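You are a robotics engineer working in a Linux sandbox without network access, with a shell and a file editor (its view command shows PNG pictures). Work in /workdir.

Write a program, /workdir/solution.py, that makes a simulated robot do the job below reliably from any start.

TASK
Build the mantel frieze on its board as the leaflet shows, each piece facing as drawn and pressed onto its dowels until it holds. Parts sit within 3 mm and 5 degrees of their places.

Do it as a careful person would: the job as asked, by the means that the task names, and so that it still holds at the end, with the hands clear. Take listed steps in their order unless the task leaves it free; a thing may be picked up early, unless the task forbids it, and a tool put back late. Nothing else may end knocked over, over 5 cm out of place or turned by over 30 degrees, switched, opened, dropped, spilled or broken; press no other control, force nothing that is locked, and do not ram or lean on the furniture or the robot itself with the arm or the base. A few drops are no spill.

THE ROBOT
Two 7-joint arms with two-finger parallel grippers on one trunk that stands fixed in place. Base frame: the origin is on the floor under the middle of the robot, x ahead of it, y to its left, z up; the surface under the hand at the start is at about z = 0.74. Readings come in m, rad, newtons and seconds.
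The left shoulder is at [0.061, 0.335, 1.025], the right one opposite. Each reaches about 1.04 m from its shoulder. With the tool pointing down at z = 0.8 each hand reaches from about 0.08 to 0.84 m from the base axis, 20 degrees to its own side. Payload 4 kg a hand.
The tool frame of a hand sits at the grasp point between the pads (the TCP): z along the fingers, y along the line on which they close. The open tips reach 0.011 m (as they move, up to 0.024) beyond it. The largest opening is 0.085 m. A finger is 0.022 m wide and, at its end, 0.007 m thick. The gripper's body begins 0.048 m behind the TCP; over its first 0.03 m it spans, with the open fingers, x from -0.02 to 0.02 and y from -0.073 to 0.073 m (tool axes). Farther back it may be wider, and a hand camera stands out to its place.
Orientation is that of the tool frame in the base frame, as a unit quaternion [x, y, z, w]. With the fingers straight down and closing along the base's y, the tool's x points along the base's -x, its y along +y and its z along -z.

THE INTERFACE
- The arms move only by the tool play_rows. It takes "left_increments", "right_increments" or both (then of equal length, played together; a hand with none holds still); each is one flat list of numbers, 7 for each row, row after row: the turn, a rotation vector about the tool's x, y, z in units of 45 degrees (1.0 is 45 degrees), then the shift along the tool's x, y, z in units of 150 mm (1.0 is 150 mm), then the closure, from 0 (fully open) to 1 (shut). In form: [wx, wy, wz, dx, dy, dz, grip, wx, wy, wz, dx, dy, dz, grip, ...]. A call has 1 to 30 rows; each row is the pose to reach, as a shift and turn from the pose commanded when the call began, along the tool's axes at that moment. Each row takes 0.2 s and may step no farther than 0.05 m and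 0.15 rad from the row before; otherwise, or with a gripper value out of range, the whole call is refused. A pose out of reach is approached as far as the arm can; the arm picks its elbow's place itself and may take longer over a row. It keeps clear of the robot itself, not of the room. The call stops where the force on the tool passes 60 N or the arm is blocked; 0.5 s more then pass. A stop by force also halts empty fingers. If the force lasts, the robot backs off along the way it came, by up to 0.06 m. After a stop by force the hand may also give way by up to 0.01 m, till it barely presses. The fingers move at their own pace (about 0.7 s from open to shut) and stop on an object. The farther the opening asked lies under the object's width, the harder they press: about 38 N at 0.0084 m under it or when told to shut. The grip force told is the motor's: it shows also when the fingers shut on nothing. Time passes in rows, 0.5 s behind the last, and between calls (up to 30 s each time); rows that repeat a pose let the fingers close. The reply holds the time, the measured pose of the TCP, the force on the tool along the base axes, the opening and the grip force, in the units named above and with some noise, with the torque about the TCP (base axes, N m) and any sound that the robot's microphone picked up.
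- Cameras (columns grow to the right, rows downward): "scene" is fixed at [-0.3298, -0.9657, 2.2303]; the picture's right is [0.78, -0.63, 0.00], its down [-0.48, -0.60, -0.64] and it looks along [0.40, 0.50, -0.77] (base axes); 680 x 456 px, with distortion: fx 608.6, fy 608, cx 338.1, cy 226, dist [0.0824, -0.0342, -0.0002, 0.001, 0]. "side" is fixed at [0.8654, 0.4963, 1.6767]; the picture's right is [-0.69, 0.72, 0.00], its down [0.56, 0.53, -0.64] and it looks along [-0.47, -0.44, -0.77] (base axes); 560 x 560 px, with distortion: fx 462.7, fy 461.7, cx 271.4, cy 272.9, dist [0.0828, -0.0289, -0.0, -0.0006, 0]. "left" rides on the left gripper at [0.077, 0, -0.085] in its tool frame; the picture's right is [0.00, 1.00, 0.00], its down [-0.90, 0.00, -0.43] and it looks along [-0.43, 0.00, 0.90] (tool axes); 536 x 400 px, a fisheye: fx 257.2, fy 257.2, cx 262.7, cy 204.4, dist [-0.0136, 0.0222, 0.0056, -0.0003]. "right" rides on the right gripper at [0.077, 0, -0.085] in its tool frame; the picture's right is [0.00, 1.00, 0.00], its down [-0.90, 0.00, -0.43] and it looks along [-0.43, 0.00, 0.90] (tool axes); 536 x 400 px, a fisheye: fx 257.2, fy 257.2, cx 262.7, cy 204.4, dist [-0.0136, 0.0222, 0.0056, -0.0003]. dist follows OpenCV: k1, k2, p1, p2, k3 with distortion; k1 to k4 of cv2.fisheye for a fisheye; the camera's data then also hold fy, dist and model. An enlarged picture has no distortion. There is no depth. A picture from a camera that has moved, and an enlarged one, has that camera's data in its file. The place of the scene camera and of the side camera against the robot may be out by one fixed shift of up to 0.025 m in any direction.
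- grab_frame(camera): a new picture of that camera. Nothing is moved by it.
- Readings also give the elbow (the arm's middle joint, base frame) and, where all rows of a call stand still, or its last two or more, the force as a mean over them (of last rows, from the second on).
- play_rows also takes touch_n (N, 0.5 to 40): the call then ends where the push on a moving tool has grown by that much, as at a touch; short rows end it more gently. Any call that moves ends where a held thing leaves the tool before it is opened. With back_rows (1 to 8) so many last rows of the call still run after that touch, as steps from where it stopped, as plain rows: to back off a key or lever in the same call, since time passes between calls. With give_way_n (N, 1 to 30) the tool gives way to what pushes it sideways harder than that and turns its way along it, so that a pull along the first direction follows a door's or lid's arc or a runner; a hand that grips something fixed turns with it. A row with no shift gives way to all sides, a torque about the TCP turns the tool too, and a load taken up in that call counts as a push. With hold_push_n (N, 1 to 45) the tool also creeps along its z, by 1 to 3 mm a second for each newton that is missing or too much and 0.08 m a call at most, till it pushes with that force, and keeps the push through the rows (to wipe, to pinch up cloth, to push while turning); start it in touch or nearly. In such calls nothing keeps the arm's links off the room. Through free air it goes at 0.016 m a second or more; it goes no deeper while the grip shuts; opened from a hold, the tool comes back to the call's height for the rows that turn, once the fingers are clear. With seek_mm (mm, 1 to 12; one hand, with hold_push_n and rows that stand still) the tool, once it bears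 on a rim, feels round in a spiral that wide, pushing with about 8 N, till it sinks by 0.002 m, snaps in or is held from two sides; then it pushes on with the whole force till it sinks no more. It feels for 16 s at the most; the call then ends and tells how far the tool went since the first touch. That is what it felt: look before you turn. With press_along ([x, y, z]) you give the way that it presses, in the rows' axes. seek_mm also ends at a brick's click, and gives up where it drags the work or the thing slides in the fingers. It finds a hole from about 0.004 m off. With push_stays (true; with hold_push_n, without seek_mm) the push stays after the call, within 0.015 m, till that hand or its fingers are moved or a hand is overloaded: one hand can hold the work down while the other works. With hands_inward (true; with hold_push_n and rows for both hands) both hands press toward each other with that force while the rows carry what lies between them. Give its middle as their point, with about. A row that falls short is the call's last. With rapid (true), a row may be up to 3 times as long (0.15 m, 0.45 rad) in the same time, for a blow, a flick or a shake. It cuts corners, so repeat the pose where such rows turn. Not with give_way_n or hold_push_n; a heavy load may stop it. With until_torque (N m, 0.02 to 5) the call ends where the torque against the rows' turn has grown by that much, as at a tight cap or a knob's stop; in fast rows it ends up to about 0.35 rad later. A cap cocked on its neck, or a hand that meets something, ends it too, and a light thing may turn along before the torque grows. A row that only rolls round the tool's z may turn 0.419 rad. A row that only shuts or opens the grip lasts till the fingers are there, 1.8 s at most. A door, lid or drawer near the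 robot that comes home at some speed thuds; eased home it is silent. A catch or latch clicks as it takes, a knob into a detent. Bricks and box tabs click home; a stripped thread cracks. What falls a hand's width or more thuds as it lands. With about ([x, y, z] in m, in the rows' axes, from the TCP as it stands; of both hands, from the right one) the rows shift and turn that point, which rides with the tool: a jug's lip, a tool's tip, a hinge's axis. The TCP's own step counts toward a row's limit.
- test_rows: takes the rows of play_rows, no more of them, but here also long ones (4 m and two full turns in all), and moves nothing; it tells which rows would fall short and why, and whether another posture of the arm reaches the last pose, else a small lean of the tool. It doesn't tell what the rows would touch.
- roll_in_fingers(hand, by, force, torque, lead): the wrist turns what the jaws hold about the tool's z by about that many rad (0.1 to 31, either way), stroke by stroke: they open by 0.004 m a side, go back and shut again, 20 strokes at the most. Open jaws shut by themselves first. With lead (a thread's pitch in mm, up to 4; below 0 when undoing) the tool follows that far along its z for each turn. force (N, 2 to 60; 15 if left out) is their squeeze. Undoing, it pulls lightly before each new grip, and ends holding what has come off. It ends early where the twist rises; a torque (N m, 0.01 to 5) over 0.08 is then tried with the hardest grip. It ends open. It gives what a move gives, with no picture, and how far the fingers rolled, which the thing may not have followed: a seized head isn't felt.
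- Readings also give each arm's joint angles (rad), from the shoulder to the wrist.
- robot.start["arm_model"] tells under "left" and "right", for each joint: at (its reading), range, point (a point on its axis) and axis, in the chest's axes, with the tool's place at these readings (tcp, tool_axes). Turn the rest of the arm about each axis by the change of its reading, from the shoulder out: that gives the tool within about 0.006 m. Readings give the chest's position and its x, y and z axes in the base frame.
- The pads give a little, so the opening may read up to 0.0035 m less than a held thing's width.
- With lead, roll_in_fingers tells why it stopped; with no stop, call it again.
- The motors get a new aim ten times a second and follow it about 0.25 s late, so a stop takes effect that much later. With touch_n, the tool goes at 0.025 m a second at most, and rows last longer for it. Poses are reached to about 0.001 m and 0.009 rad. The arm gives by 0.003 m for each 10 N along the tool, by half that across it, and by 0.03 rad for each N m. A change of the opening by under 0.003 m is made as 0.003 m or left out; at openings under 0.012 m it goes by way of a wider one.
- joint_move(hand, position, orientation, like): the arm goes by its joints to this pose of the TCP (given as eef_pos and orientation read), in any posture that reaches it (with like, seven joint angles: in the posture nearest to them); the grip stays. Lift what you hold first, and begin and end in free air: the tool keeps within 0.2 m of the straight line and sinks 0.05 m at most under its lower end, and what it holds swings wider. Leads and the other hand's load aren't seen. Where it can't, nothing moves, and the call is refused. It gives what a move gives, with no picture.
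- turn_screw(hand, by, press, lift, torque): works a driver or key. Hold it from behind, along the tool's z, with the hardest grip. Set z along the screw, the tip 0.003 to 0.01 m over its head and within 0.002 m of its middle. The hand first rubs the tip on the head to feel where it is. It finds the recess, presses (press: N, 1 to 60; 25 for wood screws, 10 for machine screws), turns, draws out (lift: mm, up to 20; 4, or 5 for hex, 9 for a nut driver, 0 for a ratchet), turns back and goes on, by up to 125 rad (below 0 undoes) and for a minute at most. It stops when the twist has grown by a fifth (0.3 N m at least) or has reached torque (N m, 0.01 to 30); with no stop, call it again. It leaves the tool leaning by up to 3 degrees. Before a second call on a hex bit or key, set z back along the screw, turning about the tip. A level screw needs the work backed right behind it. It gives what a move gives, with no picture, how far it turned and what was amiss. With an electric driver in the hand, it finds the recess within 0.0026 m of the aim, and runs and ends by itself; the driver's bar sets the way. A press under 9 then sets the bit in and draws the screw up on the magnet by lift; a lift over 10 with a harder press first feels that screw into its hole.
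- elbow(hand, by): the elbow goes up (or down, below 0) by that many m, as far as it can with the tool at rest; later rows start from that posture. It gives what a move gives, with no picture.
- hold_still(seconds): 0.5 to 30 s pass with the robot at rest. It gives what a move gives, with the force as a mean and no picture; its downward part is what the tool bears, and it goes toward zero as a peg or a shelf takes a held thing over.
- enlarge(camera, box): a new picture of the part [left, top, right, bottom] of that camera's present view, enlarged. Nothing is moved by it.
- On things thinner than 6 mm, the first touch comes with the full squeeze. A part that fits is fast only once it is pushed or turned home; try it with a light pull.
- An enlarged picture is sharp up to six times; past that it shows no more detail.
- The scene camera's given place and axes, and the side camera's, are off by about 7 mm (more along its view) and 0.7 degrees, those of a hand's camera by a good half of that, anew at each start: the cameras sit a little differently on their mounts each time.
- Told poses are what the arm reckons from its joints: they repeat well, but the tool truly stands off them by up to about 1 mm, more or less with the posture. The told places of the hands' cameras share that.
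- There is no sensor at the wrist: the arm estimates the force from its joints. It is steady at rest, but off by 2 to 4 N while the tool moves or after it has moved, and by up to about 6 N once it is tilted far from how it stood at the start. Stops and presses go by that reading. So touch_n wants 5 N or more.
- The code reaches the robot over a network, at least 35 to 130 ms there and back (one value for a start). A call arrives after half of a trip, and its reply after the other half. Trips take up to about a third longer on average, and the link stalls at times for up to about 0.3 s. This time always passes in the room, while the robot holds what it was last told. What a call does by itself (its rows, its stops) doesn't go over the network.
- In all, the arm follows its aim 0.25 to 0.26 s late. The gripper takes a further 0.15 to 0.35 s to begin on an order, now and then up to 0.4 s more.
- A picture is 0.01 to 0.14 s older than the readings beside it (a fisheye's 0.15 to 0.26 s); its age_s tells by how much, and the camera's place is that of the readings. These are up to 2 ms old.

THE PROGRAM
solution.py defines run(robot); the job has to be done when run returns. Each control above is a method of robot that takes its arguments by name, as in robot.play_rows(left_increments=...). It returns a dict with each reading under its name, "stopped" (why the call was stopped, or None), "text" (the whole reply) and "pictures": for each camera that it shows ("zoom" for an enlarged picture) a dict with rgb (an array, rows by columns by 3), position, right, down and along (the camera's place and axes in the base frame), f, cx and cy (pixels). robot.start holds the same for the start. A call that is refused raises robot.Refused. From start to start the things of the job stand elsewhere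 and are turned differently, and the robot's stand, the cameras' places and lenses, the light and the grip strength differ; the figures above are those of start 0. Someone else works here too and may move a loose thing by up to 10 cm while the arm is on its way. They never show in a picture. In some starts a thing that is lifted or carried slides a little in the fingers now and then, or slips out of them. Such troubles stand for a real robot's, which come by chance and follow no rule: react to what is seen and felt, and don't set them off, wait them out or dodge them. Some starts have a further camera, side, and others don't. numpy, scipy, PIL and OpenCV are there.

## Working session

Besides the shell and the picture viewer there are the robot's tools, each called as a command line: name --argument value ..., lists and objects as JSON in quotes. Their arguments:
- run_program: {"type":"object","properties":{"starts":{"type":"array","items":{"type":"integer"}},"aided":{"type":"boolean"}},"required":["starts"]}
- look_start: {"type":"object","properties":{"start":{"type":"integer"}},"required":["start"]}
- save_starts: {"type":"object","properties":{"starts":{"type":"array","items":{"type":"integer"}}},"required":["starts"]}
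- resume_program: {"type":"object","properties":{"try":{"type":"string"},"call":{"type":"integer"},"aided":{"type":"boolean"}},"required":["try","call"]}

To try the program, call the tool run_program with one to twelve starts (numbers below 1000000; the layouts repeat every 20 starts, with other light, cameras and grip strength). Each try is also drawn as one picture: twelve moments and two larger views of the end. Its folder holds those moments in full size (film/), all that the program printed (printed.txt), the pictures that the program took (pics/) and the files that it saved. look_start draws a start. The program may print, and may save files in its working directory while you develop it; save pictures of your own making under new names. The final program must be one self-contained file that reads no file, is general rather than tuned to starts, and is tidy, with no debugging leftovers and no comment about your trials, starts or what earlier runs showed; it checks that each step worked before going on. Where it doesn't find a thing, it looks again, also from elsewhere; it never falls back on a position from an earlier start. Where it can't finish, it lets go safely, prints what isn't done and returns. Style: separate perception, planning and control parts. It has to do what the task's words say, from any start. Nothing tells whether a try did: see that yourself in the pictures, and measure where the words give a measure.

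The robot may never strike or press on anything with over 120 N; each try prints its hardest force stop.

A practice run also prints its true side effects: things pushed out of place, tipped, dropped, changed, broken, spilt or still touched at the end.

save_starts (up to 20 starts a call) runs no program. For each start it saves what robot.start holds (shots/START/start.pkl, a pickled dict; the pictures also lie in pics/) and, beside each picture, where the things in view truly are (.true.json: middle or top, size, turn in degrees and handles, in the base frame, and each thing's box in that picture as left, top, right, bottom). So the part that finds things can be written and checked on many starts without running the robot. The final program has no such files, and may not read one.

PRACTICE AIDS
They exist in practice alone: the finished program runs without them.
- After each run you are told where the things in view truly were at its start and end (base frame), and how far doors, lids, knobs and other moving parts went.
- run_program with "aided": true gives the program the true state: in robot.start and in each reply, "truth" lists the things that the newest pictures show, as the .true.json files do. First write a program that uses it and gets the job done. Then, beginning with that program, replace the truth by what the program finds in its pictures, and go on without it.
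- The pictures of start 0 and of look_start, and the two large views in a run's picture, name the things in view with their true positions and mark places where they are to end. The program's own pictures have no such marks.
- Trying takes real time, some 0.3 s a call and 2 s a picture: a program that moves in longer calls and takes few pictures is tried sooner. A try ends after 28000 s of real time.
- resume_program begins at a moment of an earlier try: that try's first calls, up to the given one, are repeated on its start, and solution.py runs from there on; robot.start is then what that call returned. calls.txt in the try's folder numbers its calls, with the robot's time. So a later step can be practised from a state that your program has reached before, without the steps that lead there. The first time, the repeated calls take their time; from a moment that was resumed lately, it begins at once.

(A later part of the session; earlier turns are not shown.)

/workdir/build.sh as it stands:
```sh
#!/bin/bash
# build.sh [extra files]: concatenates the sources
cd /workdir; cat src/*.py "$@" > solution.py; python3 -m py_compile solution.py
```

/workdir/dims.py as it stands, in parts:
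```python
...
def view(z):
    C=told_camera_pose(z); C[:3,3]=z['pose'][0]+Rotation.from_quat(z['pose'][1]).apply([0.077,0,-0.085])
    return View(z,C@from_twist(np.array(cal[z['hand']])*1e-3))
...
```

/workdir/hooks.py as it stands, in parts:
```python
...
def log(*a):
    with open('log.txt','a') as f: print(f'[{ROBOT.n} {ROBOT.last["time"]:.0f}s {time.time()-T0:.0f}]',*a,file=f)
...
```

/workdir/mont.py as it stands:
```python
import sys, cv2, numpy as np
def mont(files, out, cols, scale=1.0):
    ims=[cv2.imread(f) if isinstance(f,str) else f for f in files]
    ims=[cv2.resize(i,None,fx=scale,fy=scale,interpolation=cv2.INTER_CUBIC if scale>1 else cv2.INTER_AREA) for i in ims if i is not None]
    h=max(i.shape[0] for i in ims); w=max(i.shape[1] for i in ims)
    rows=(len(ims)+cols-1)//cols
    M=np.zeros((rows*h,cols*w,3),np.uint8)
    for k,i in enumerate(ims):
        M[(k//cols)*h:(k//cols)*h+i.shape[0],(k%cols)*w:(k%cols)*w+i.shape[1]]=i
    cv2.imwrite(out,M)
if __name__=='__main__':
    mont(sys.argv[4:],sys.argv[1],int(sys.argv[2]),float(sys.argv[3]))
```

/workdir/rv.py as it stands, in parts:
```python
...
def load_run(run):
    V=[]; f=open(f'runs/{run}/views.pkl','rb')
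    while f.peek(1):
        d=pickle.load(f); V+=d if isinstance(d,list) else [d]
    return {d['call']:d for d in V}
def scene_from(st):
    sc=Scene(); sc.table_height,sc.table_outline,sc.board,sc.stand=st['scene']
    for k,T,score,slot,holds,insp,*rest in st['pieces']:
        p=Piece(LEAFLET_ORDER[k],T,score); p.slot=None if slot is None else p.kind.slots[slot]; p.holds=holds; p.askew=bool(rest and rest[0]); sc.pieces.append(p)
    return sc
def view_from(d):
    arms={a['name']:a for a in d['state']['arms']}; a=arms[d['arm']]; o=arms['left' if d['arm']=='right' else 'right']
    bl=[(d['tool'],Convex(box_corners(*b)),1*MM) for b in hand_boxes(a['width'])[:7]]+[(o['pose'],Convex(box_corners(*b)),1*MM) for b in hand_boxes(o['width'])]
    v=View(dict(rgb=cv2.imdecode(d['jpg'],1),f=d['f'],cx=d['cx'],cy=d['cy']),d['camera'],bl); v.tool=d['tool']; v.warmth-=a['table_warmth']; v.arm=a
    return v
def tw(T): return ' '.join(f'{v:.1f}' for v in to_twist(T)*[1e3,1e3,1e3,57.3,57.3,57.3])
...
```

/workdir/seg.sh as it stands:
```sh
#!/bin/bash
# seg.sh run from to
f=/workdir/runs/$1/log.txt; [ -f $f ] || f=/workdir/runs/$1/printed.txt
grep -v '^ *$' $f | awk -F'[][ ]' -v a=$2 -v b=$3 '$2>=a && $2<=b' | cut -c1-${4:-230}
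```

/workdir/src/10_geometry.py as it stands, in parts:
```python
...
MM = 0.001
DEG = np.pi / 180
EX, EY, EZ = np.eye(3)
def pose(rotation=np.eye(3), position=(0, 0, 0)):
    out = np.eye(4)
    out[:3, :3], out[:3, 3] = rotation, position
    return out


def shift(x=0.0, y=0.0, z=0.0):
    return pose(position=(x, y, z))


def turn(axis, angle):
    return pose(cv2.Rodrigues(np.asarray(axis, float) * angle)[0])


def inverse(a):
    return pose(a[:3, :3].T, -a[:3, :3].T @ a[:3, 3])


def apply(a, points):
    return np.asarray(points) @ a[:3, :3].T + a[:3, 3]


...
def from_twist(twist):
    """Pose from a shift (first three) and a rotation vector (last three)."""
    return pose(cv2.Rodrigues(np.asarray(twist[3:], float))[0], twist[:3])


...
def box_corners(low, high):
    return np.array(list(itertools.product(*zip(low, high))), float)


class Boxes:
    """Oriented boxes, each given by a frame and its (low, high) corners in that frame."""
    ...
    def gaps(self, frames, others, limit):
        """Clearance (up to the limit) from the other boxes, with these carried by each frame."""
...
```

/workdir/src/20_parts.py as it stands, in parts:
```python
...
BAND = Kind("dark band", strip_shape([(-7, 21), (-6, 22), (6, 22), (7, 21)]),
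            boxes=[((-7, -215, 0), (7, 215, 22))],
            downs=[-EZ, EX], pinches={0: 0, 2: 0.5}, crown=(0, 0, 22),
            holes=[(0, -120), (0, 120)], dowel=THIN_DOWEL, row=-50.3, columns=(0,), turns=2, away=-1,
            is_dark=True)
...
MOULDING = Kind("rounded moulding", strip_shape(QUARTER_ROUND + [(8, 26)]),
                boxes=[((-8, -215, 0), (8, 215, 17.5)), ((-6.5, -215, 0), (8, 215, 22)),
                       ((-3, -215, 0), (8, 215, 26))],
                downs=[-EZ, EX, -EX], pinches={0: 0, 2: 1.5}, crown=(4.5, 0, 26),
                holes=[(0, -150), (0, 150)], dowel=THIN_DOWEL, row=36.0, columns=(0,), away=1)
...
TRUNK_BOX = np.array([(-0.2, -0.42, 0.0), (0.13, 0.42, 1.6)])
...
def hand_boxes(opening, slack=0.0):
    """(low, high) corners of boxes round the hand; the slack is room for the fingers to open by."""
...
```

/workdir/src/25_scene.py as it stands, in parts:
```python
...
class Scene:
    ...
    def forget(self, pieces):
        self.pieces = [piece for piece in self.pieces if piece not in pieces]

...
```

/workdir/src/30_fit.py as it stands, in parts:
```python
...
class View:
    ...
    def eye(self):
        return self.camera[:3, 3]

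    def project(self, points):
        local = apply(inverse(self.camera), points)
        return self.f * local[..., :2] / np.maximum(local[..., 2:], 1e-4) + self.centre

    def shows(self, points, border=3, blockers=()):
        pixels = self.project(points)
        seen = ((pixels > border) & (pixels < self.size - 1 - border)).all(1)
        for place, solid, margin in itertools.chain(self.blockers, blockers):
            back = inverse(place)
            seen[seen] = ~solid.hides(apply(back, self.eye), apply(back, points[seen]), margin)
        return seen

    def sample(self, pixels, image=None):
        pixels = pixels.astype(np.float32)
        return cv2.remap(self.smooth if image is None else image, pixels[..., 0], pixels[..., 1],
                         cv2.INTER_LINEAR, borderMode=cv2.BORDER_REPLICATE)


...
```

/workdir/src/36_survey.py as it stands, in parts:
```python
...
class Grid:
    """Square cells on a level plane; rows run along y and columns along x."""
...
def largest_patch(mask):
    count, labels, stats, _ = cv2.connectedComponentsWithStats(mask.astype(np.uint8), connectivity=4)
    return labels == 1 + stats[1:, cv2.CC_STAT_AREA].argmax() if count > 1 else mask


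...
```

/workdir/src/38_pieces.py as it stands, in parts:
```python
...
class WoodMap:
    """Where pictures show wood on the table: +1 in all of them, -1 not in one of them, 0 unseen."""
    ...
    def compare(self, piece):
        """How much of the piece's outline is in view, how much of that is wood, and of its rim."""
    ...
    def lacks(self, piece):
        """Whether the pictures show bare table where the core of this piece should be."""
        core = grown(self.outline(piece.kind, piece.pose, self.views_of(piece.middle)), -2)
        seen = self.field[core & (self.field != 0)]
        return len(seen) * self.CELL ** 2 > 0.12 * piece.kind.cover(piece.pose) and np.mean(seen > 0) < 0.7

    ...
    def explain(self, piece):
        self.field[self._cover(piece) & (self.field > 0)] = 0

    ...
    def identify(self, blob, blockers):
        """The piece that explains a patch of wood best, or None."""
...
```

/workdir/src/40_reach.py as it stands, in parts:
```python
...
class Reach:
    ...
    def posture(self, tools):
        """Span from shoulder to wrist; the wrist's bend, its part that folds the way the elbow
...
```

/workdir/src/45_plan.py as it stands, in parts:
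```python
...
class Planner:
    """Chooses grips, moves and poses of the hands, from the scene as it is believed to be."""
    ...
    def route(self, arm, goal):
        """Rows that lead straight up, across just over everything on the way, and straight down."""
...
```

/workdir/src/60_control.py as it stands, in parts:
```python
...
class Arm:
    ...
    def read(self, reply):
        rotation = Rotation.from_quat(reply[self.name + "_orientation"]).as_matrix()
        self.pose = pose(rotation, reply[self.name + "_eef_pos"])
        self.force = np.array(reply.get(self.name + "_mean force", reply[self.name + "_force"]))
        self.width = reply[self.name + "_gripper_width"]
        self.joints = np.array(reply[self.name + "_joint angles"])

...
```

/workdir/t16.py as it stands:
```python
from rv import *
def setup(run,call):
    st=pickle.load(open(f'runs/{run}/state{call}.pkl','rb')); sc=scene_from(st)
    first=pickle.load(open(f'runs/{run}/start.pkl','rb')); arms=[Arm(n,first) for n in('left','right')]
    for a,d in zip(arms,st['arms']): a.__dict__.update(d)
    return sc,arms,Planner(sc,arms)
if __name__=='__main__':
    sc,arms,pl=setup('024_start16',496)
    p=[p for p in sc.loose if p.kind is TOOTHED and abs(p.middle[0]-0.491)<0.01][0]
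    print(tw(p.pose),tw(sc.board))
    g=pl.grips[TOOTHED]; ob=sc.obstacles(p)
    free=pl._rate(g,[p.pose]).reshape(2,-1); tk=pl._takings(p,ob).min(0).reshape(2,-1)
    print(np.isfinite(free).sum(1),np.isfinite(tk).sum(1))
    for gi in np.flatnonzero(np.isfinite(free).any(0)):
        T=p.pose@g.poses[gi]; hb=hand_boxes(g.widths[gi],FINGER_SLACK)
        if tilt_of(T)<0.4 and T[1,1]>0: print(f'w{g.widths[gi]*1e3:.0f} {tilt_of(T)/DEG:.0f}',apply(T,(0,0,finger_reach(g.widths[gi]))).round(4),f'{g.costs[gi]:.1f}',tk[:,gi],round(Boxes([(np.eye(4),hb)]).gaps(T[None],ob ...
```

View /workdir/v/a.png

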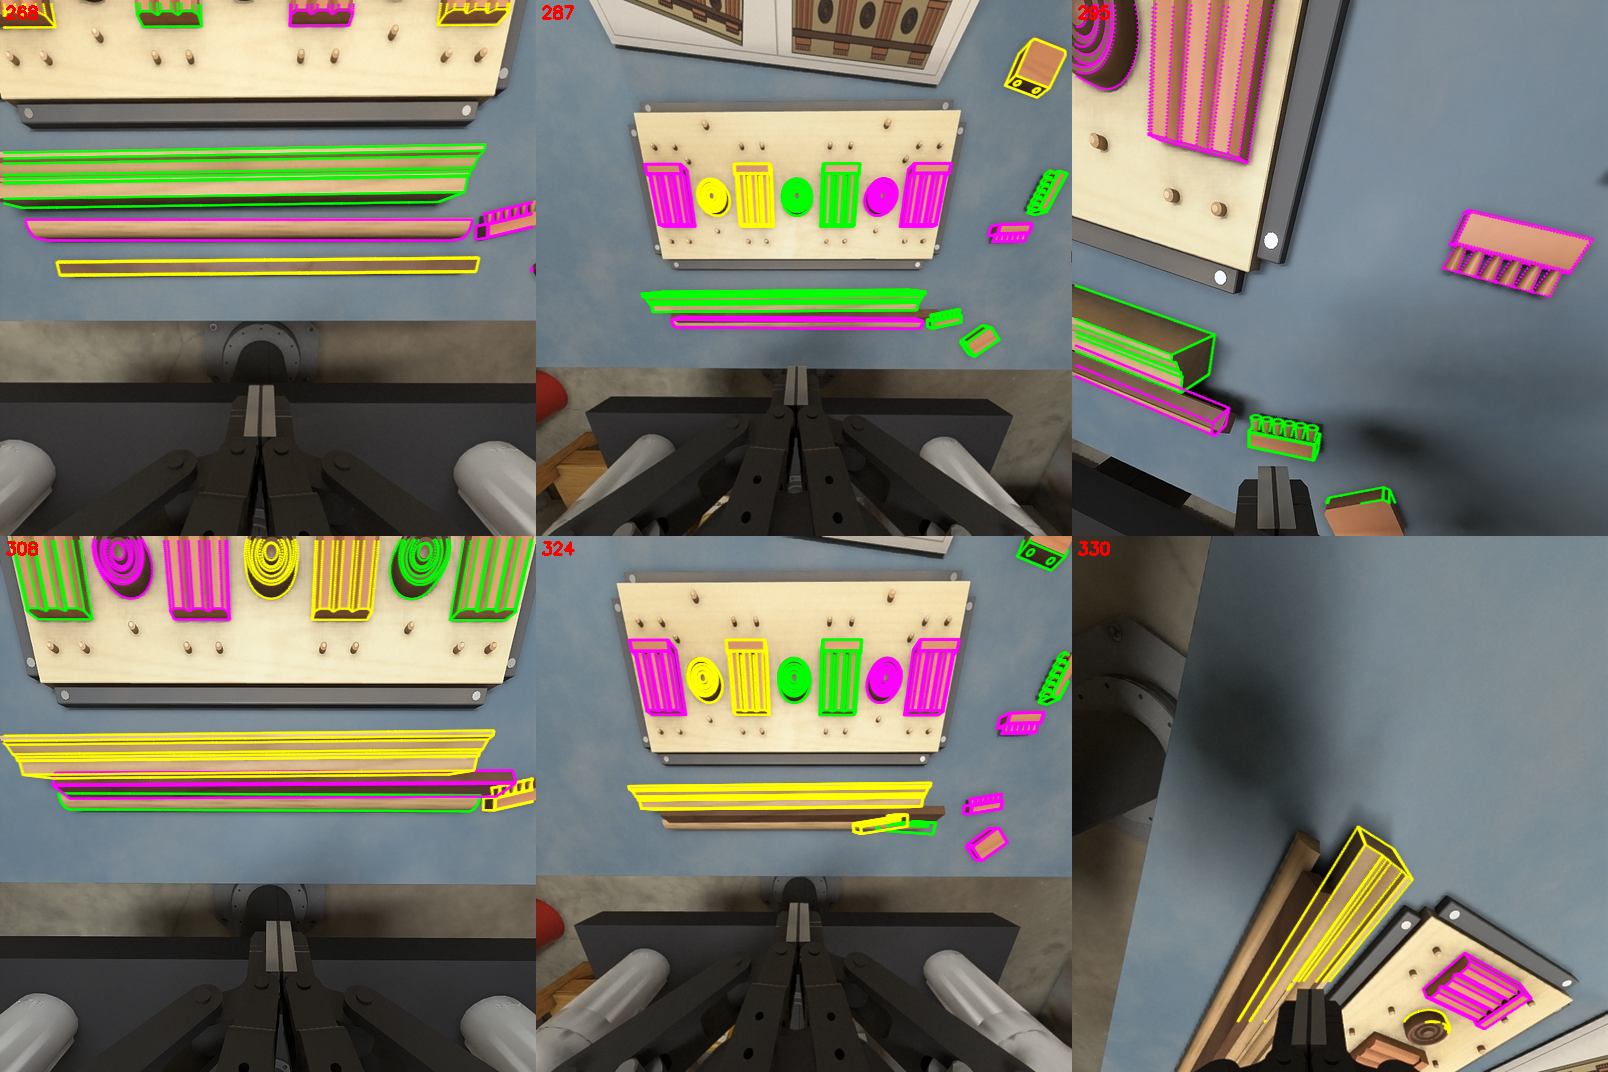

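```bash
cd /workdir; ./seg.sh 032_start65 780 870 330 | head -50; cat dev.py | head -40
cat > t37.py <<'E'
from rv import *
R=load_run('032_start65'); d=R[308]; v=view_from(d); sc=scene_from(d['state'])
m=[p for p in sc.loose if p.kind is MOULDING][0]
corners=apply(m.pose, box_corners(m.kind.low - .025, m.kind.high + .025))
w=WoodMap([v],sc,corners.min(0)[:2]-.03,corners.max(0)[:2]+.03)
print('before',w.compare(m),w.lacks(m))
sc.forget([m])
for p in sc.loose: w.explain(p)
print('after',w.compare(m),w.lacks(m))
blob=largest_patch(w.field>0); p=w.identify(blob,[]); print(p.kind.name,tw(p.pose),p.score,w.compare(p),tw(m.pose))
E
./build.sh; python3 t37.py
```

```text
[780 2093s 1327] profile dark1(0.409,-0.013,177) 0.72 share 1.00
[780 2093s 1335] HANDOVER dark1(0.409,-0.013,177) 0.72 ('right', 'w22/14', '518.1 -7.4 901.8 -37.1 -37.5 -113.1', 'holds', '21.3 29.4 11.0 -57.1 -85.5 85.5', '|', '0.0 -15.4 35.7 -123.4 -123.4 -8.1', 'to', '707.0 349.0 739.7 0.0 0.0 -120.0')
[784 2113s 1341] track True 0.65 -0.1 -0.7 0.4 0.1 0.0 0.0
[788 2120s 1343]   picked w22.0 [-0.2  1.4 -3.3]
[791 2128s 1348]   held 0.75 slide 0.3 -0.6 0.8 0.1 0.6 0.2 | at 10.2 -5.8 143.0 -32.9 32.3 56.2 | 
[796 2140s 1353]   both hold 0.014 [ 0.79 -1.4   1.85] [-0.6  -1.83  0.83]
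[800 2149s 1358]    ROUTE gap [10 10 10 10 10 10 10 10 10 10 10 10 10 10 10 10 10 10 10 10 10  4 -8 10 10 10 10 10 10 10 10 10 10 10 10 10 10 10 10 10 10 10]
[804 2160s 1364]   held 0.49 slide 0.6 0.0 -8.1 0.0 -0.4 -0.3 | at 196.0 350.5 25.2 0.1 0.4 60.5 | 
[806 2164s 1365]    ! stopped in row 6 (left hand): touch None
[806 2164s 1365] SETBACK something is in the way under the dark band
[807 2164s 1366]    ROUTE gap [-3  8 10 10 10 10 10 10 10]
[809 2169s 1368]    ! stopped in row 8 (left hand): touch None
[809 2169s 1368]   release 
[814 2177s 1372] refresh [0, 0, 1, 4, 1, 4, 1] dark0(0.736,0.425,-120) 0.54
[839 2253s 1404] refresh [0, 0, 1, 4, 1, 4, 1] 
[839 2253s 1404] == checkpoint dark band
[842 2270s 1409] refresh [0, 0, 1, 4, 1, 4, 1] dark0(0.736,0.425,-120) 0.81
[845 2278s 1412] profile dark0(0.736,0.425,-120) 0.81 share 1.00
[845 2278s 1412] MOVE dark band left w14 tilt 0/0 to [ 0.51  -0.001  0.758] slot q [-0.269  0.859  0.897]
[849 2290s 1416] track True 0.53 0.4 1.9 0.9 0.0 0.0 -0.0
[853 2296s 1418]   picked w14.0 [-0.1 -0.8  0.5]
[859 2309s 1427]   held 0.55 slide 0.3 0.0 -0.6 0.0 0.3 0.1 | at -1.9 -0.3 31.8 0.3 -0.1 -0.4 |  B 0.5 -0.5 0.3 0.0 0.0 0.1 B 1.0 -0.5 0.2 0.0 0.0 0.1
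[863 2313s 1430]   held 0.51 slide -0.4 0.0 -0.3 -0.0 -0.1 0.0 | at -2.0 -0.2 10.5 -0.2 0.2 0.4 |  B 0.4 -0.4 0.4 -0.1 -0.0 0.1 B 0.8 -0.6 0.6 -0.0 0.0 0.0
[866 2315s 1433]   held 0.50 slide -0.1 0.0 -0.4 -0.0 0.2 0.1 | at -0.5 -0.4 10.7 0.0 -0.3 -0.1 |  B 0.3 -0.6 0.2 -0.1 -0.0 0.1 B 0.8 -0.6 0.5 -0.1 0.0 0.0
[869 2317s 1435]   held 0.52 slide 0.1 -0.0 0.5 -0.1 0.0 0.0 | at 0.2 -0.1 10.0 -0.3 0.2 -0.1 |  B 0.2 -0.6 0.5 -0.1 -0.0 0.1 B 0.7 -0.6 0.6 -0.0 0.0 0.0
[870 2319s 1436]    ! stopped in row 3 (left hand): touch None
import glob,pickle,sys,time
def load(upto='99'):
    return ''.join(open(f).read() for f in sorted(glob.glob('/workdir/src/*.py')) if f.split('/')[-1][:2]<=upto)
exec(compile(load(),'built','exec'))
np.set_printoptions(precision=4,suppress=True,linewidth=170)
from mont import mont
def draw(view,items,scale=1,text=''):
    im=cv2.resize(view.rgb[...,::-1],None,fx=scale,fy=scale,interpolation=cv2.INTER_CUBIC)
    for k,(shape,place) in enumerate(items):
        p,_=shape.visible_edges(apply(inverse(place),view.eye)); p=apply(place,p); p=p[view.shows(p)]
        for q in (view.project(p)+0.5)*scale-0.5:
            cv2.circle(im,(int(q[0]*16),int(q[1]*16)),10,[(0,255,0),(255,0,255),(0,255,255)][k%3],-1,cv2.LINE_AA,4)
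    cv2.putText(im,text,(5,18),0,0.55,(0,0,255),2)
    return im
before (np.float64(0.9997300215982722), np.float64(0.9916284093977856), np.float64(0.48195221148957806)) False
after (np.float64(0.5672246220302376), np.float64(0.9852451213707758), np.float64(0.0)) False
rounded moulding 358.0 -6.9 747.7 -0.3 90.0 0.3 0.4315087753775015 (np.float64(0.3768717301100487), np.float64(0.9420775490665391), np.float64(0.007708119218910586)) 366.0 0.6 739.7 0.0 0.0 -0.1
```

```bash
cd /workdir; python3 rv.py 032_start65 "[776,780,784,791,804,814]" 1; cat src/40_reach.py
```

```text
# ======================================================================================
# Planning, part 1: what an arm can reach, and paths
# ======================================================================================

HAND_DOWN = turn(EY, np.pi)


def hand_pose(position, yaw=0.0, pitch=0.0):
    """Tool pointing down, turned by yaw; a positive pitch swings the camera's side down."""
    return shift(*position) @ turn(EZ, yaw) @ turn(EY, -pitch) @ HAND_DOWN


def straight(start, goal, step, count=None, turn_step=0.12):
    twist = to_twist(inverse(start) @ goal)
    count = count or int(np.ceil(max(np.linalg.norm(twist[:3]) / step,
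                                     np.linalg.norm(twist[3:]) / turn_step, 0.5)))
    return [start @ from_twist(twist * (k + 1) / count) for k in range(count)]


def swing_and_spin(tool):
    """A tool's attitude as a spin about the vertical, followed by a swing away from it."""
    axis = np.cross(-EZ, tool[:3, 2])
    swing = unit(axis) * np.arctan2(np.linalg.norm(axis), -tool[2, 2])
    return swing, heading(from_twist(np.r_[0, 0, 0, -swing]) @ tool @ HAND_DOWN)


class Reach:
    """The arm as shoulder, elbow and wrist, with the elbow up and a little outward."""

    SPAN = (0.27, 0.733)
    BEND = 1.95
    RAISE = 80 * DEG    # of the upper arm: through the upright, the shoulder's joints would flip
    ROLL = 3.2      # a little past the joint's stop: the elbow makes up for that

    def __init__(self, model, start):
        axes, origin = np.array(start["chest axes"]), np.array(start["chest position"])
        points = np.array(model["point"]) @ axes + origin
        tcp = np.array(model["tcp"]) @ axes + origin
        self.shoulder, self.side = points[1], np.sign(points[1, 1])
        self.upper, self.fore = np.linalg.norm(points[[3, 5]] - points[[1, 3]], axis=1)
        self.hand = np.linalg.norm(tcp - points[5])
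        tool = pose((np.array(model["tool_axes"]) @ axes).T, tcp)
        self.roll_sign = np.sign(np.array(model["axis"][6]) @ axes @ tool[:3, 2])
        self.roll_zero = 0.0
        self.roll_zero = model["at"][6] - self._roll(tool, unit(points[5] - points[3]))

    def wrist(self, tools):
        return tools[..., :3, 3] - self.hand * tools[..., :3, 2]

    def _roll(self, tools, forearm):
        across, along = (tools[..., :3, 1] * forearm).sum(-1), (tools[..., :3, 0] * forearm).sum(-1)
        return wrap(self.roll_zero - self.roll_sign * np.arctan2(across, along))

    def posture(self, tools):
        """Span from shoulder to wrist; the wrist's bend, its part that folds the way the elbow
        does, and its roll."""
        line = self.wrist(tools) - self.shoulder
        span = np.linalg.norm(line, axis=-1, keepdims=True)
        line = line / span
        foot = np.clip((self.upper ** 2 - self.fore ** 2 + span ** 2) / (2 * span), 0, self.upper)
        outward = self.side * unit(np.cross(EZ, line))
        raised = unit(self.side * np.cross(line, outward) + 0.25 * outward)
        forearm = unit((span - foot) * line - np.sqrt(self.upper ** 2 - foot ** 2) * raised)
        bend = np.arccos(np.clip((forearm * tools[..., :3, 2]).sum(-1), -1, 1))
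        fold = (np.cross(forearm, tools[..., :3, 2]) * np.cross(raised, line)).sum(-1)
        return span[..., 0], bend, fold, self._roll(tools, forearm)

    def strain(self, tools):
        """Zero for easy poses, growing toward the arm's limits, infinite beyond them."""
        span, bend, fold, roll = self.posture(tools)
        near_limits = (np.maximum(span - 0.69, 0) / 0.04 + np.maximum(0.33 - span, 0) / 0.06
                       + np.maximum(np.abs(roll) - 2.85, 0) / 0.4 + np.maximum(0.45 - fold, 0) / 0.3)
        line = self.wrist(tools) - self.shoulder
        possible = ((span > self.SPAN[0]) & (span < self.SPAN[1]) & (bend < self.BEND) & (fold > 0.15)
                    & (np.linalg.norm(line[..., :2], axis=-1) > self._nearest(line[..., 2])))
        return np.where(possible, near_limits, np.inf)

    def _nearest(self, height):
        """How near the wrist may come to the shoulder's vertical, at this height over the shoulder."""
        drop = self.upper * np.sin(self.RAISE) - height
        return self.upper * np.cos(self.RAISE) + np.sqrt(np.maximum(self.fore ** 2 - drop ** 2, 0))

    def pulled_in(self, tool):
        """The pose, shifted level toward or away from the shoulder as far as the reach demands."""
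        line = self.wrist(tool) - self.shoulder
        near, far = np.sqrt(np.maximum(np.square(self.SPAN) - line[2] ** 2, 0))
        flat = np.linalg.norm(line[:2])
        return shift(*line[:2] * (np.clip(flat, max(near, self._nearest(line[2])), far) / flat - 1)) @ tool

    def sweep(self, start, goal, roll):
        """A way from pose to pose that spins the way round that the wrist's roll allows."""
        (swing0, spin0), (swing1, spin1) = swing_and_spin(start), swing_and_spin(goal)
        ways = []
        for spin in wrap(spin1 - spin0) + 2 * np.pi * np.array([0, -1, 1]):
            length = max((abs(spin) + np.linalg.norm(swing1 - swing0)) / 0.12,
                         np.linalg.norm(goal[:3, 3] - start[:3, 3]) / 0.035)
            tools = np.array([shift(*start[:3, 3] * (1 - share) + goal[:3, 3] * share)
                              @ from_twist(np.r_[0, 0, 0, swing0 * (1 - share) + swing1 * share])
                              @ turn(EZ, spin0 + spin * share) @ HAND_DOWN
                              for share in np.linspace(0, 1, int(length) + 2)])
            rolls = np.unwrap(np.r_[roll, self.posture(tools)[3]])
            ways.append((max(abs(rolls[-1]), self.ROLL), abs(spin), list(tools)))
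        return min(ways, key=lambda way: way[:2])[2]
```

View /workdir/v/a.png

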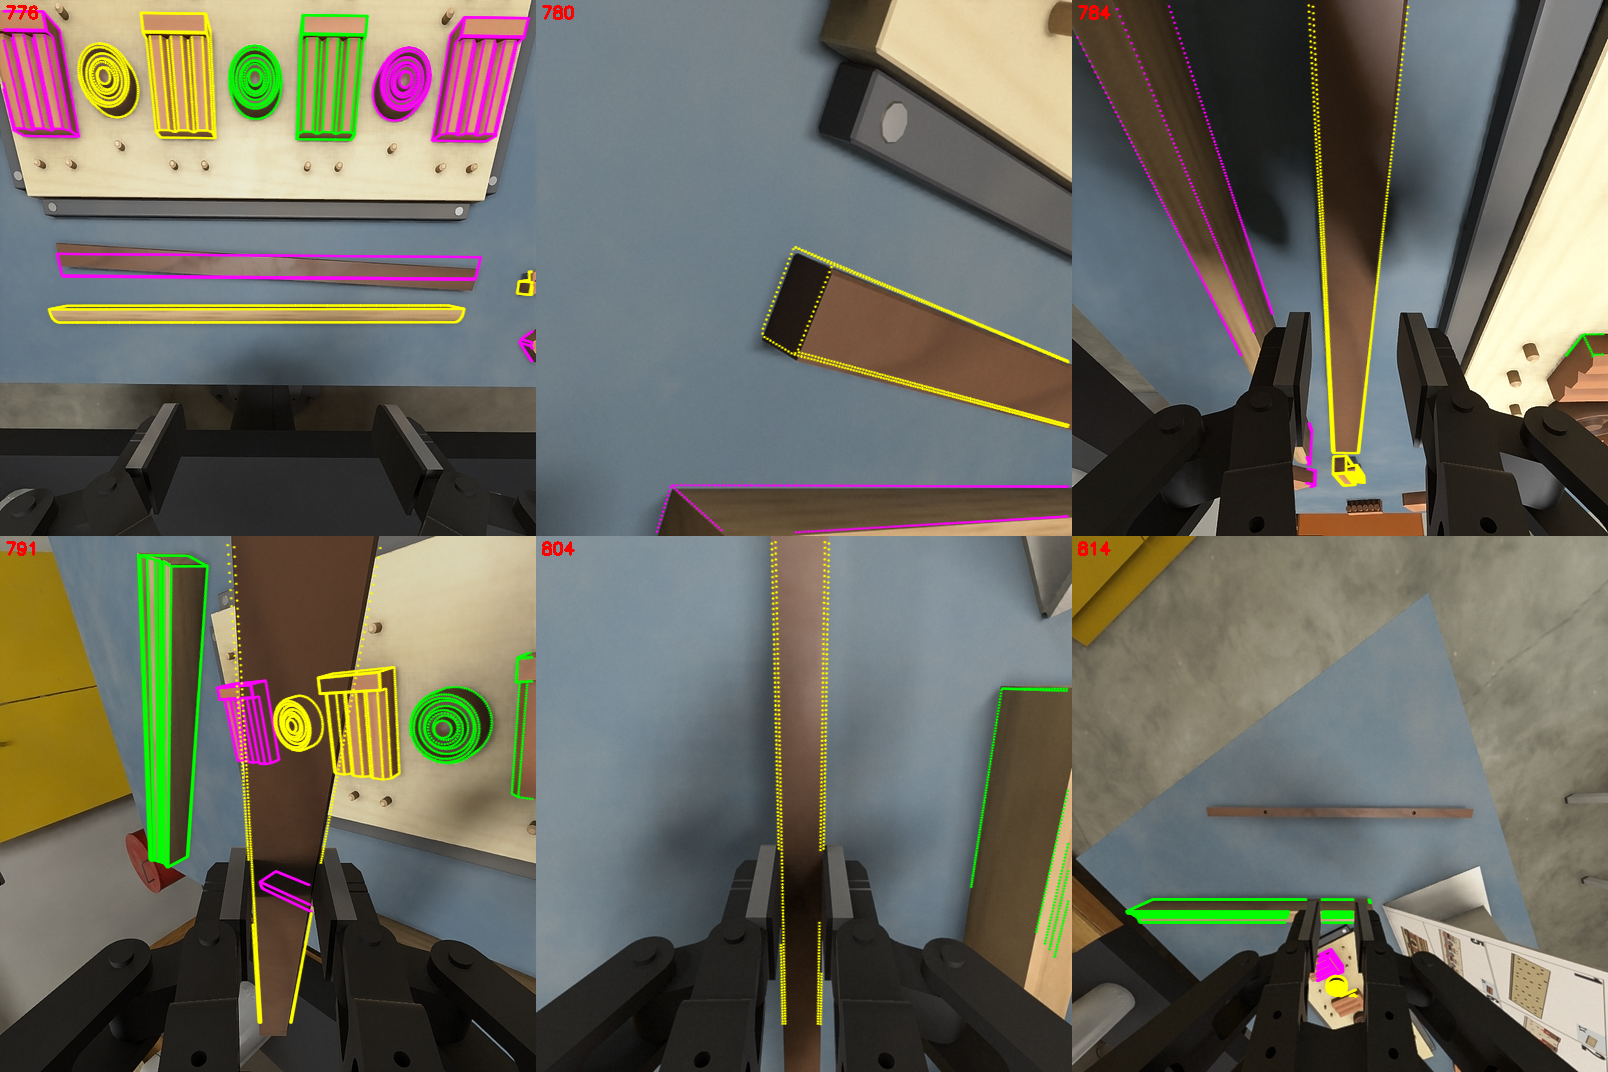

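```bash
cd /workdir; cat > t38.py <<'E'
from t16 import *
sc,arms,pl=setup('032_start65',771)
R=load_run('032_start65'); d=R[791]; sc2=scene_from(d['state'])
print([(tw(f),b) for f,b in sc.stand])
band=[p for p in sc2.loose if p.kind is BAND][0]
pl=Planner(sc2,arms)
left,right=arms
def T(s): v=np.array(s.split(),float); return from_twist(np.r_[v[:3]*1e-3,v[3:]*DEG])
meet=T('518.1 -7.4 901.8 -37.1 -37.5 -113.1'); hold=T('-0.0 -15.4 35.7 -123.4 -123.4 -8.1'); goal=T('707.0 349.0 739.7 0.0 0.0 -120.0')
import re
line=[l for l in open('runs/032_start65/log.txt') if 'HANDOVER' in l][-1]; print(line)
hold=T(line.split("'|', '")[1].split("'")[0])
left.load,left.hold,left.aim,left.width=band,hold,meet@hold,0.014; left.joints[6]=left.reach.posture(left.aim)[3]
right.aim=right.home
rows=pl.route(left,shift(z=.035)@goal@hold)
body=Boxes([(np.eye(4),hand_boxes(left.width)),(inverse(hold),band.kind.boxes)])
for name,ob in (('trunk',Boxes([(np.eye(4),[TRUNK_BOX])])),('stand',Boxes(sc.stand)),('pieces',Boxes([(p.pose,p.kind.boxes) for p in sc2.pieces if p is not band]))):
    print(name,(body.gaps(np.array(rows),ob,0.03)*1e3).round().astype(int))
print(np.array([r[:3,3] for r in rows]).round(3)[::3])
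E
python3 t38.py; cat runs/032_start65/printed.txt | cut -c1-1500; cat src/36_survey.py | sed -n 55,108p
```

```text
[('704.0 20.0 739.7 1.5 28.0 -5.9', [array([[-0.008 , -0.2175,  0.    ],
       [ 0.3   ,  0.2175,  0.33  ]])])]
[780 2093s 1335] HANDOVER dark1(0.409,-0.013,177) 0.72 ('right', 'w22/14', '518.1 -7.4 901.8 -37.1 -37.5 -113.1', 'holds', '21.3 29.4 11.0 -57.1 -85.5 85.5', '|', '0.0 -15.4 35.7 -123.4 -123.4 -8.1', 'to', '707.0 349.0 739.7 0.0 0.0 -120.0')

trunk [30 30 30 30 30 30 30 30 30 30 30 30 30 30 30 30 30 30 30 30 30 30 30 30 30 30 30 30 30 30 30 30 30 30 30 30 30 30 30 30 30 30]
stand [30 30 30 30 30 30 30 30 30 30 30 30 30 30 30 30 30 30 30 30 19  4 -8 16 16 16 16 16 16 16 16 16 16 16 16 16 16 16 16 16 16 16]
pieces [30 30 30 30 30 30 30 30 30 30 30 30 30 30 30 30 30 30 30 30 30 30 30 30 30 30 30 30 30 30 30 30 30 30 30 30 30 30 30 30 30 30]
[[0.511 0.023 0.939]
 [0.511 0.023 0.984]
 [0.511 0.023 1.028]
 [0.511 0.023 1.072]
 [0.526 0.051 1.086]
 [0.572 0.134 1.08 ]
 [0.617 0.218 1.073]
 [0.663 0.301 1.063]
 [0.694 0.357 1.055]
 [0.694 0.357 1.012]
 [0.694 0.357 0.969]
 [0.694 0.357 0.926]
 [0.694 0.357 0.882]
 [0.694 0.357 0.839]]
1680s END 7 hold; ['4314141', (281, 'dark band slipped out'), (312, 'toothed strip is not where it was'), (354, 'survey'), (406, 'drag'), (447, 'survey'), (500, 'fingers met something on their way to dark band'), (523, 'fingers met something on their way to dark band'), (545, 'fingers met something on their way to dark band'), (567, 'fingers met something on their way to dark band'), (591, 'fingers met something on their way to dark band'), (610, 'fingers met something on their way to dark band'), (632, 'fingers met something on their way to dark band'), (656, 'fingers met something on their way to dark band'), (678, 'fingers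 met something on their way to dark band'), (702, 'fingers met something on their way to dark band'), (746, 'survey'), (764, 'drag'), (800, 'gap -8'), (806, 'something is in way under dark band'), (839, 'survey'), (878, 'redo 1'), (890, 'redo 0'), (902, 'redo 0'), (920, 'redo 1'), (920, 'dark band does not go onto its dowels'), (923, 'gap -6'), (973, 'redo 1'), (985, 'redo 1'), (997, 'redo 1'), (1009, 'redo 1'), (1009, 'dark band does not go onto its dowels'), (1012, 'gap -6'), (1056, 'redo 0'), (1071, 'redo 0'), (1083, 'redo 1'), (1101, 'redo 1'), (1101, 'dark band does not go onto its dowels'), (1101, 'GIVEUP', 'dark band does not go onto its dowels'), (1104, 'gap -6')] slides [93, 804, 951, 1101] stuck [224, 873, 885, 897, 915, 968, 980, 992, 1004, 1051, 1066, 1078, 1096]
        self.grid = Grid(*self.EXTENT, self.CELL, height)
        bare = sum(self.grid.seen(view) & (self.grid.lay(view, view.warmth) < 0.11) for view in views)
        self.bare = grown(grown(bare > 0, -1), 1)

    @staticmethod
    def _pale(view, grid):
        green = view.smooth[..., 1]
        return ((grid.lay(view, green) > 1.3 * np.median(green[view.warmth < 0.11]))
                & (grid.lay(view, view.warmth) > 0.25))

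    def table_outline(self):
        table = self.bare & largest_patch(grown(self.bare, 6))
        corners = cv2.approxPolyDP(cv2.convexHull(cv2.findNonZero(table.astype(np.uint8))), 2, True)
        return self.grid.position(corners[:, 0])

    def _oblong(self, field, inner, outer, yaws):
        """Level pose at which a box covers the field's +1 and the rest of an outer box its -1."""
        half, best = 66, (0.5, None)
        field = np.pad(field.astype(np.float32), half)
        for yaw in yaws * DEG:
            inside, around = (fill(np.zeros((2 * half + 1,) * 2, np.uint8),
                                   apply(turn(EZ, yaw), box_corners(*box))[:, :2] / self.CELL + half)
                              for box in (inner, outer))
            rim = around > inside
            pattern = (inside / inside.sum() - rim / rim.sum()).astype(np.float32) / 2
            _, score, _, at = cv2.minMaxLoc(cv2.matchTemplate(field, pattern, cv2.TM_CCORR))
            if score > best[0]:
                best = score, shift(*self.grid.position(at), self.height) @ turn(EZ, yaw)
        return best[1]

    def board(self):
        """The pale oblong of the board's size, give or take half a turn; None if there is none."""
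        top = Grid(*self.EXTENT, self.CELL, self.height + BOARD_THICKNESS * MM)
        seen = np.array([top.seen(view) for view in self.views])
        pale = np.array([self._pale(view, top) for view in self.views])
        field = ((2 * pale - 1) * seen).sum(0) / np.maximum(seen.sum(0), 1)
        fenced = np.min(FENCE_BOXES, (0, 1)), np.max(FENCE_BOXES, (0, 1))
        guess = self._oblong(field, BOARD_BOX, fenced, np.arange(-90, 90, 2))
        if guess is None:
            return None
        return fit_shape(self.views, BOARD_OUTLINE, shift(z=BOARD_THICKNESS * MM) @ guess,
                         [0.01, 0.01, 0.005, 0.003, 0.003, 0.04], (8, 5, 3)).pose

    def stand(self, board):
        """A box that leans back from the leaflet's bottom edge, as [(frame, [box])], or []."""
        table = fill(np.zeros(self.grid.shape, np.uint8), (self.table_outline() - self.grid.low) / self.CELL)
        behind = self.grid.points[..., 0] > board[0, 3] + BOARD_HALF[0] * MM
        half, rim = LEAFLET_WIDTH * MM / 2, 0.012
        edge = self._oblong(np.where(self.bare | ~behind, -1, 1) * table, ((0, -half, 0), (0.06, half, 0)),
                            ((-rim, -half - rim, 0), (0.06, half + rim, 0)), np.arange(-30, 31))
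        box = np.array([(-0.008, -half - 0.005, 0), (0.30, half + 0.005, 0.33)])
        return [] if edge is None else [(edge @ turn(EY, 28 * DEG), [box])]
```

```bash
cd /workdir; cp -r src src_bak3; cat > t39.py <<'E'
from rv import *
import re,glob
def darkness(view,place,kind=BAND):
    green=view.smooth[...,1]
    out=[]
    for hole in kind.holes:
        spots=Grid(hole*MM-(2*MM,5*MM),hole*MM+(2*MM,5*MM),0.5*MM,0).points.reshape(1,-1,3)
        lines=apply(place,spots+np.array([0,-7,7])[:,None,None]*MM*EY)
        if not view.shows(lines.reshape(-1,3)).all(): out.append(np.nan); continue
        here,*beside=view.sample(view.project(lines),green)+5
        out.append((here/np.min(beside,0)).min())
    return np.array(out)
if __name__=='__main__':
  for run in sorted(glob.glob('runs/03[0-2]_*')):
    run=run[5:]
    L=open(f'runs/{run}/log.txt').read()
    R=None
    for m in re.finditer(r'\[(\d+) .*\] refresh .* dark0\(([-\d.]+),([-\d.]+),.*\n\[(\d+) .*profile dark0',L):
        R=R or load_run(run); c=int(m[1]); v=view_from(R[c]); nxt=min(k for k in R if k>int(m[4]))
        sc=scene_from(R[nxt]['state']); p=[p for p in sc.loose if p.kind is BAND][0]
        rolled=p.pose@shift(*BAND.middle)@turn(EY,np.pi)@shift(*-BAND.middle)
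        print(run,c,darkness(v,rolled).round(2))
E
python3 t39.py
```

```text
030_start32 286 [0.98 1.02]
030_start37 284 [1.   0.98]
030_start38 267 [1.   0.98]
030_start39 485 [0.97 1.01]
031_start46 332 [0.98 1.01]
031_start47 291 [0.99 1.  ]
031_start49 266 [1.   0.98]
031_start53 283 [0.99 0.99]
031_start55 274 [0.99 1.01]
031_start59 268 [1.   0.95]
032_start60 260 [1.   1.01]
032_start61 335 [0.99 1.  ]
032_start62 279 [0.99 1.01]
032_start64 292 [1.01 0.99]
032_start64 317 [1.01 0.98]
032_start65 268 [1.01 0.99]
032_start65 842 [0.25 0.2 ]
032_start65 934 [0.27 0.19]
032_start65 1023 [0.25 0.2 ]
032_start66 311 [0.98 1.01]
032_start67 268 [0.99 1.02]
032_start68 268 [0.98 0.99]
032_start69 283 [0.96 1.  ]
032_start70 304 [0.97 1.  ]
032_start71 308 [1.01 0.97]
032_start71 330 [1.   0.95]
```

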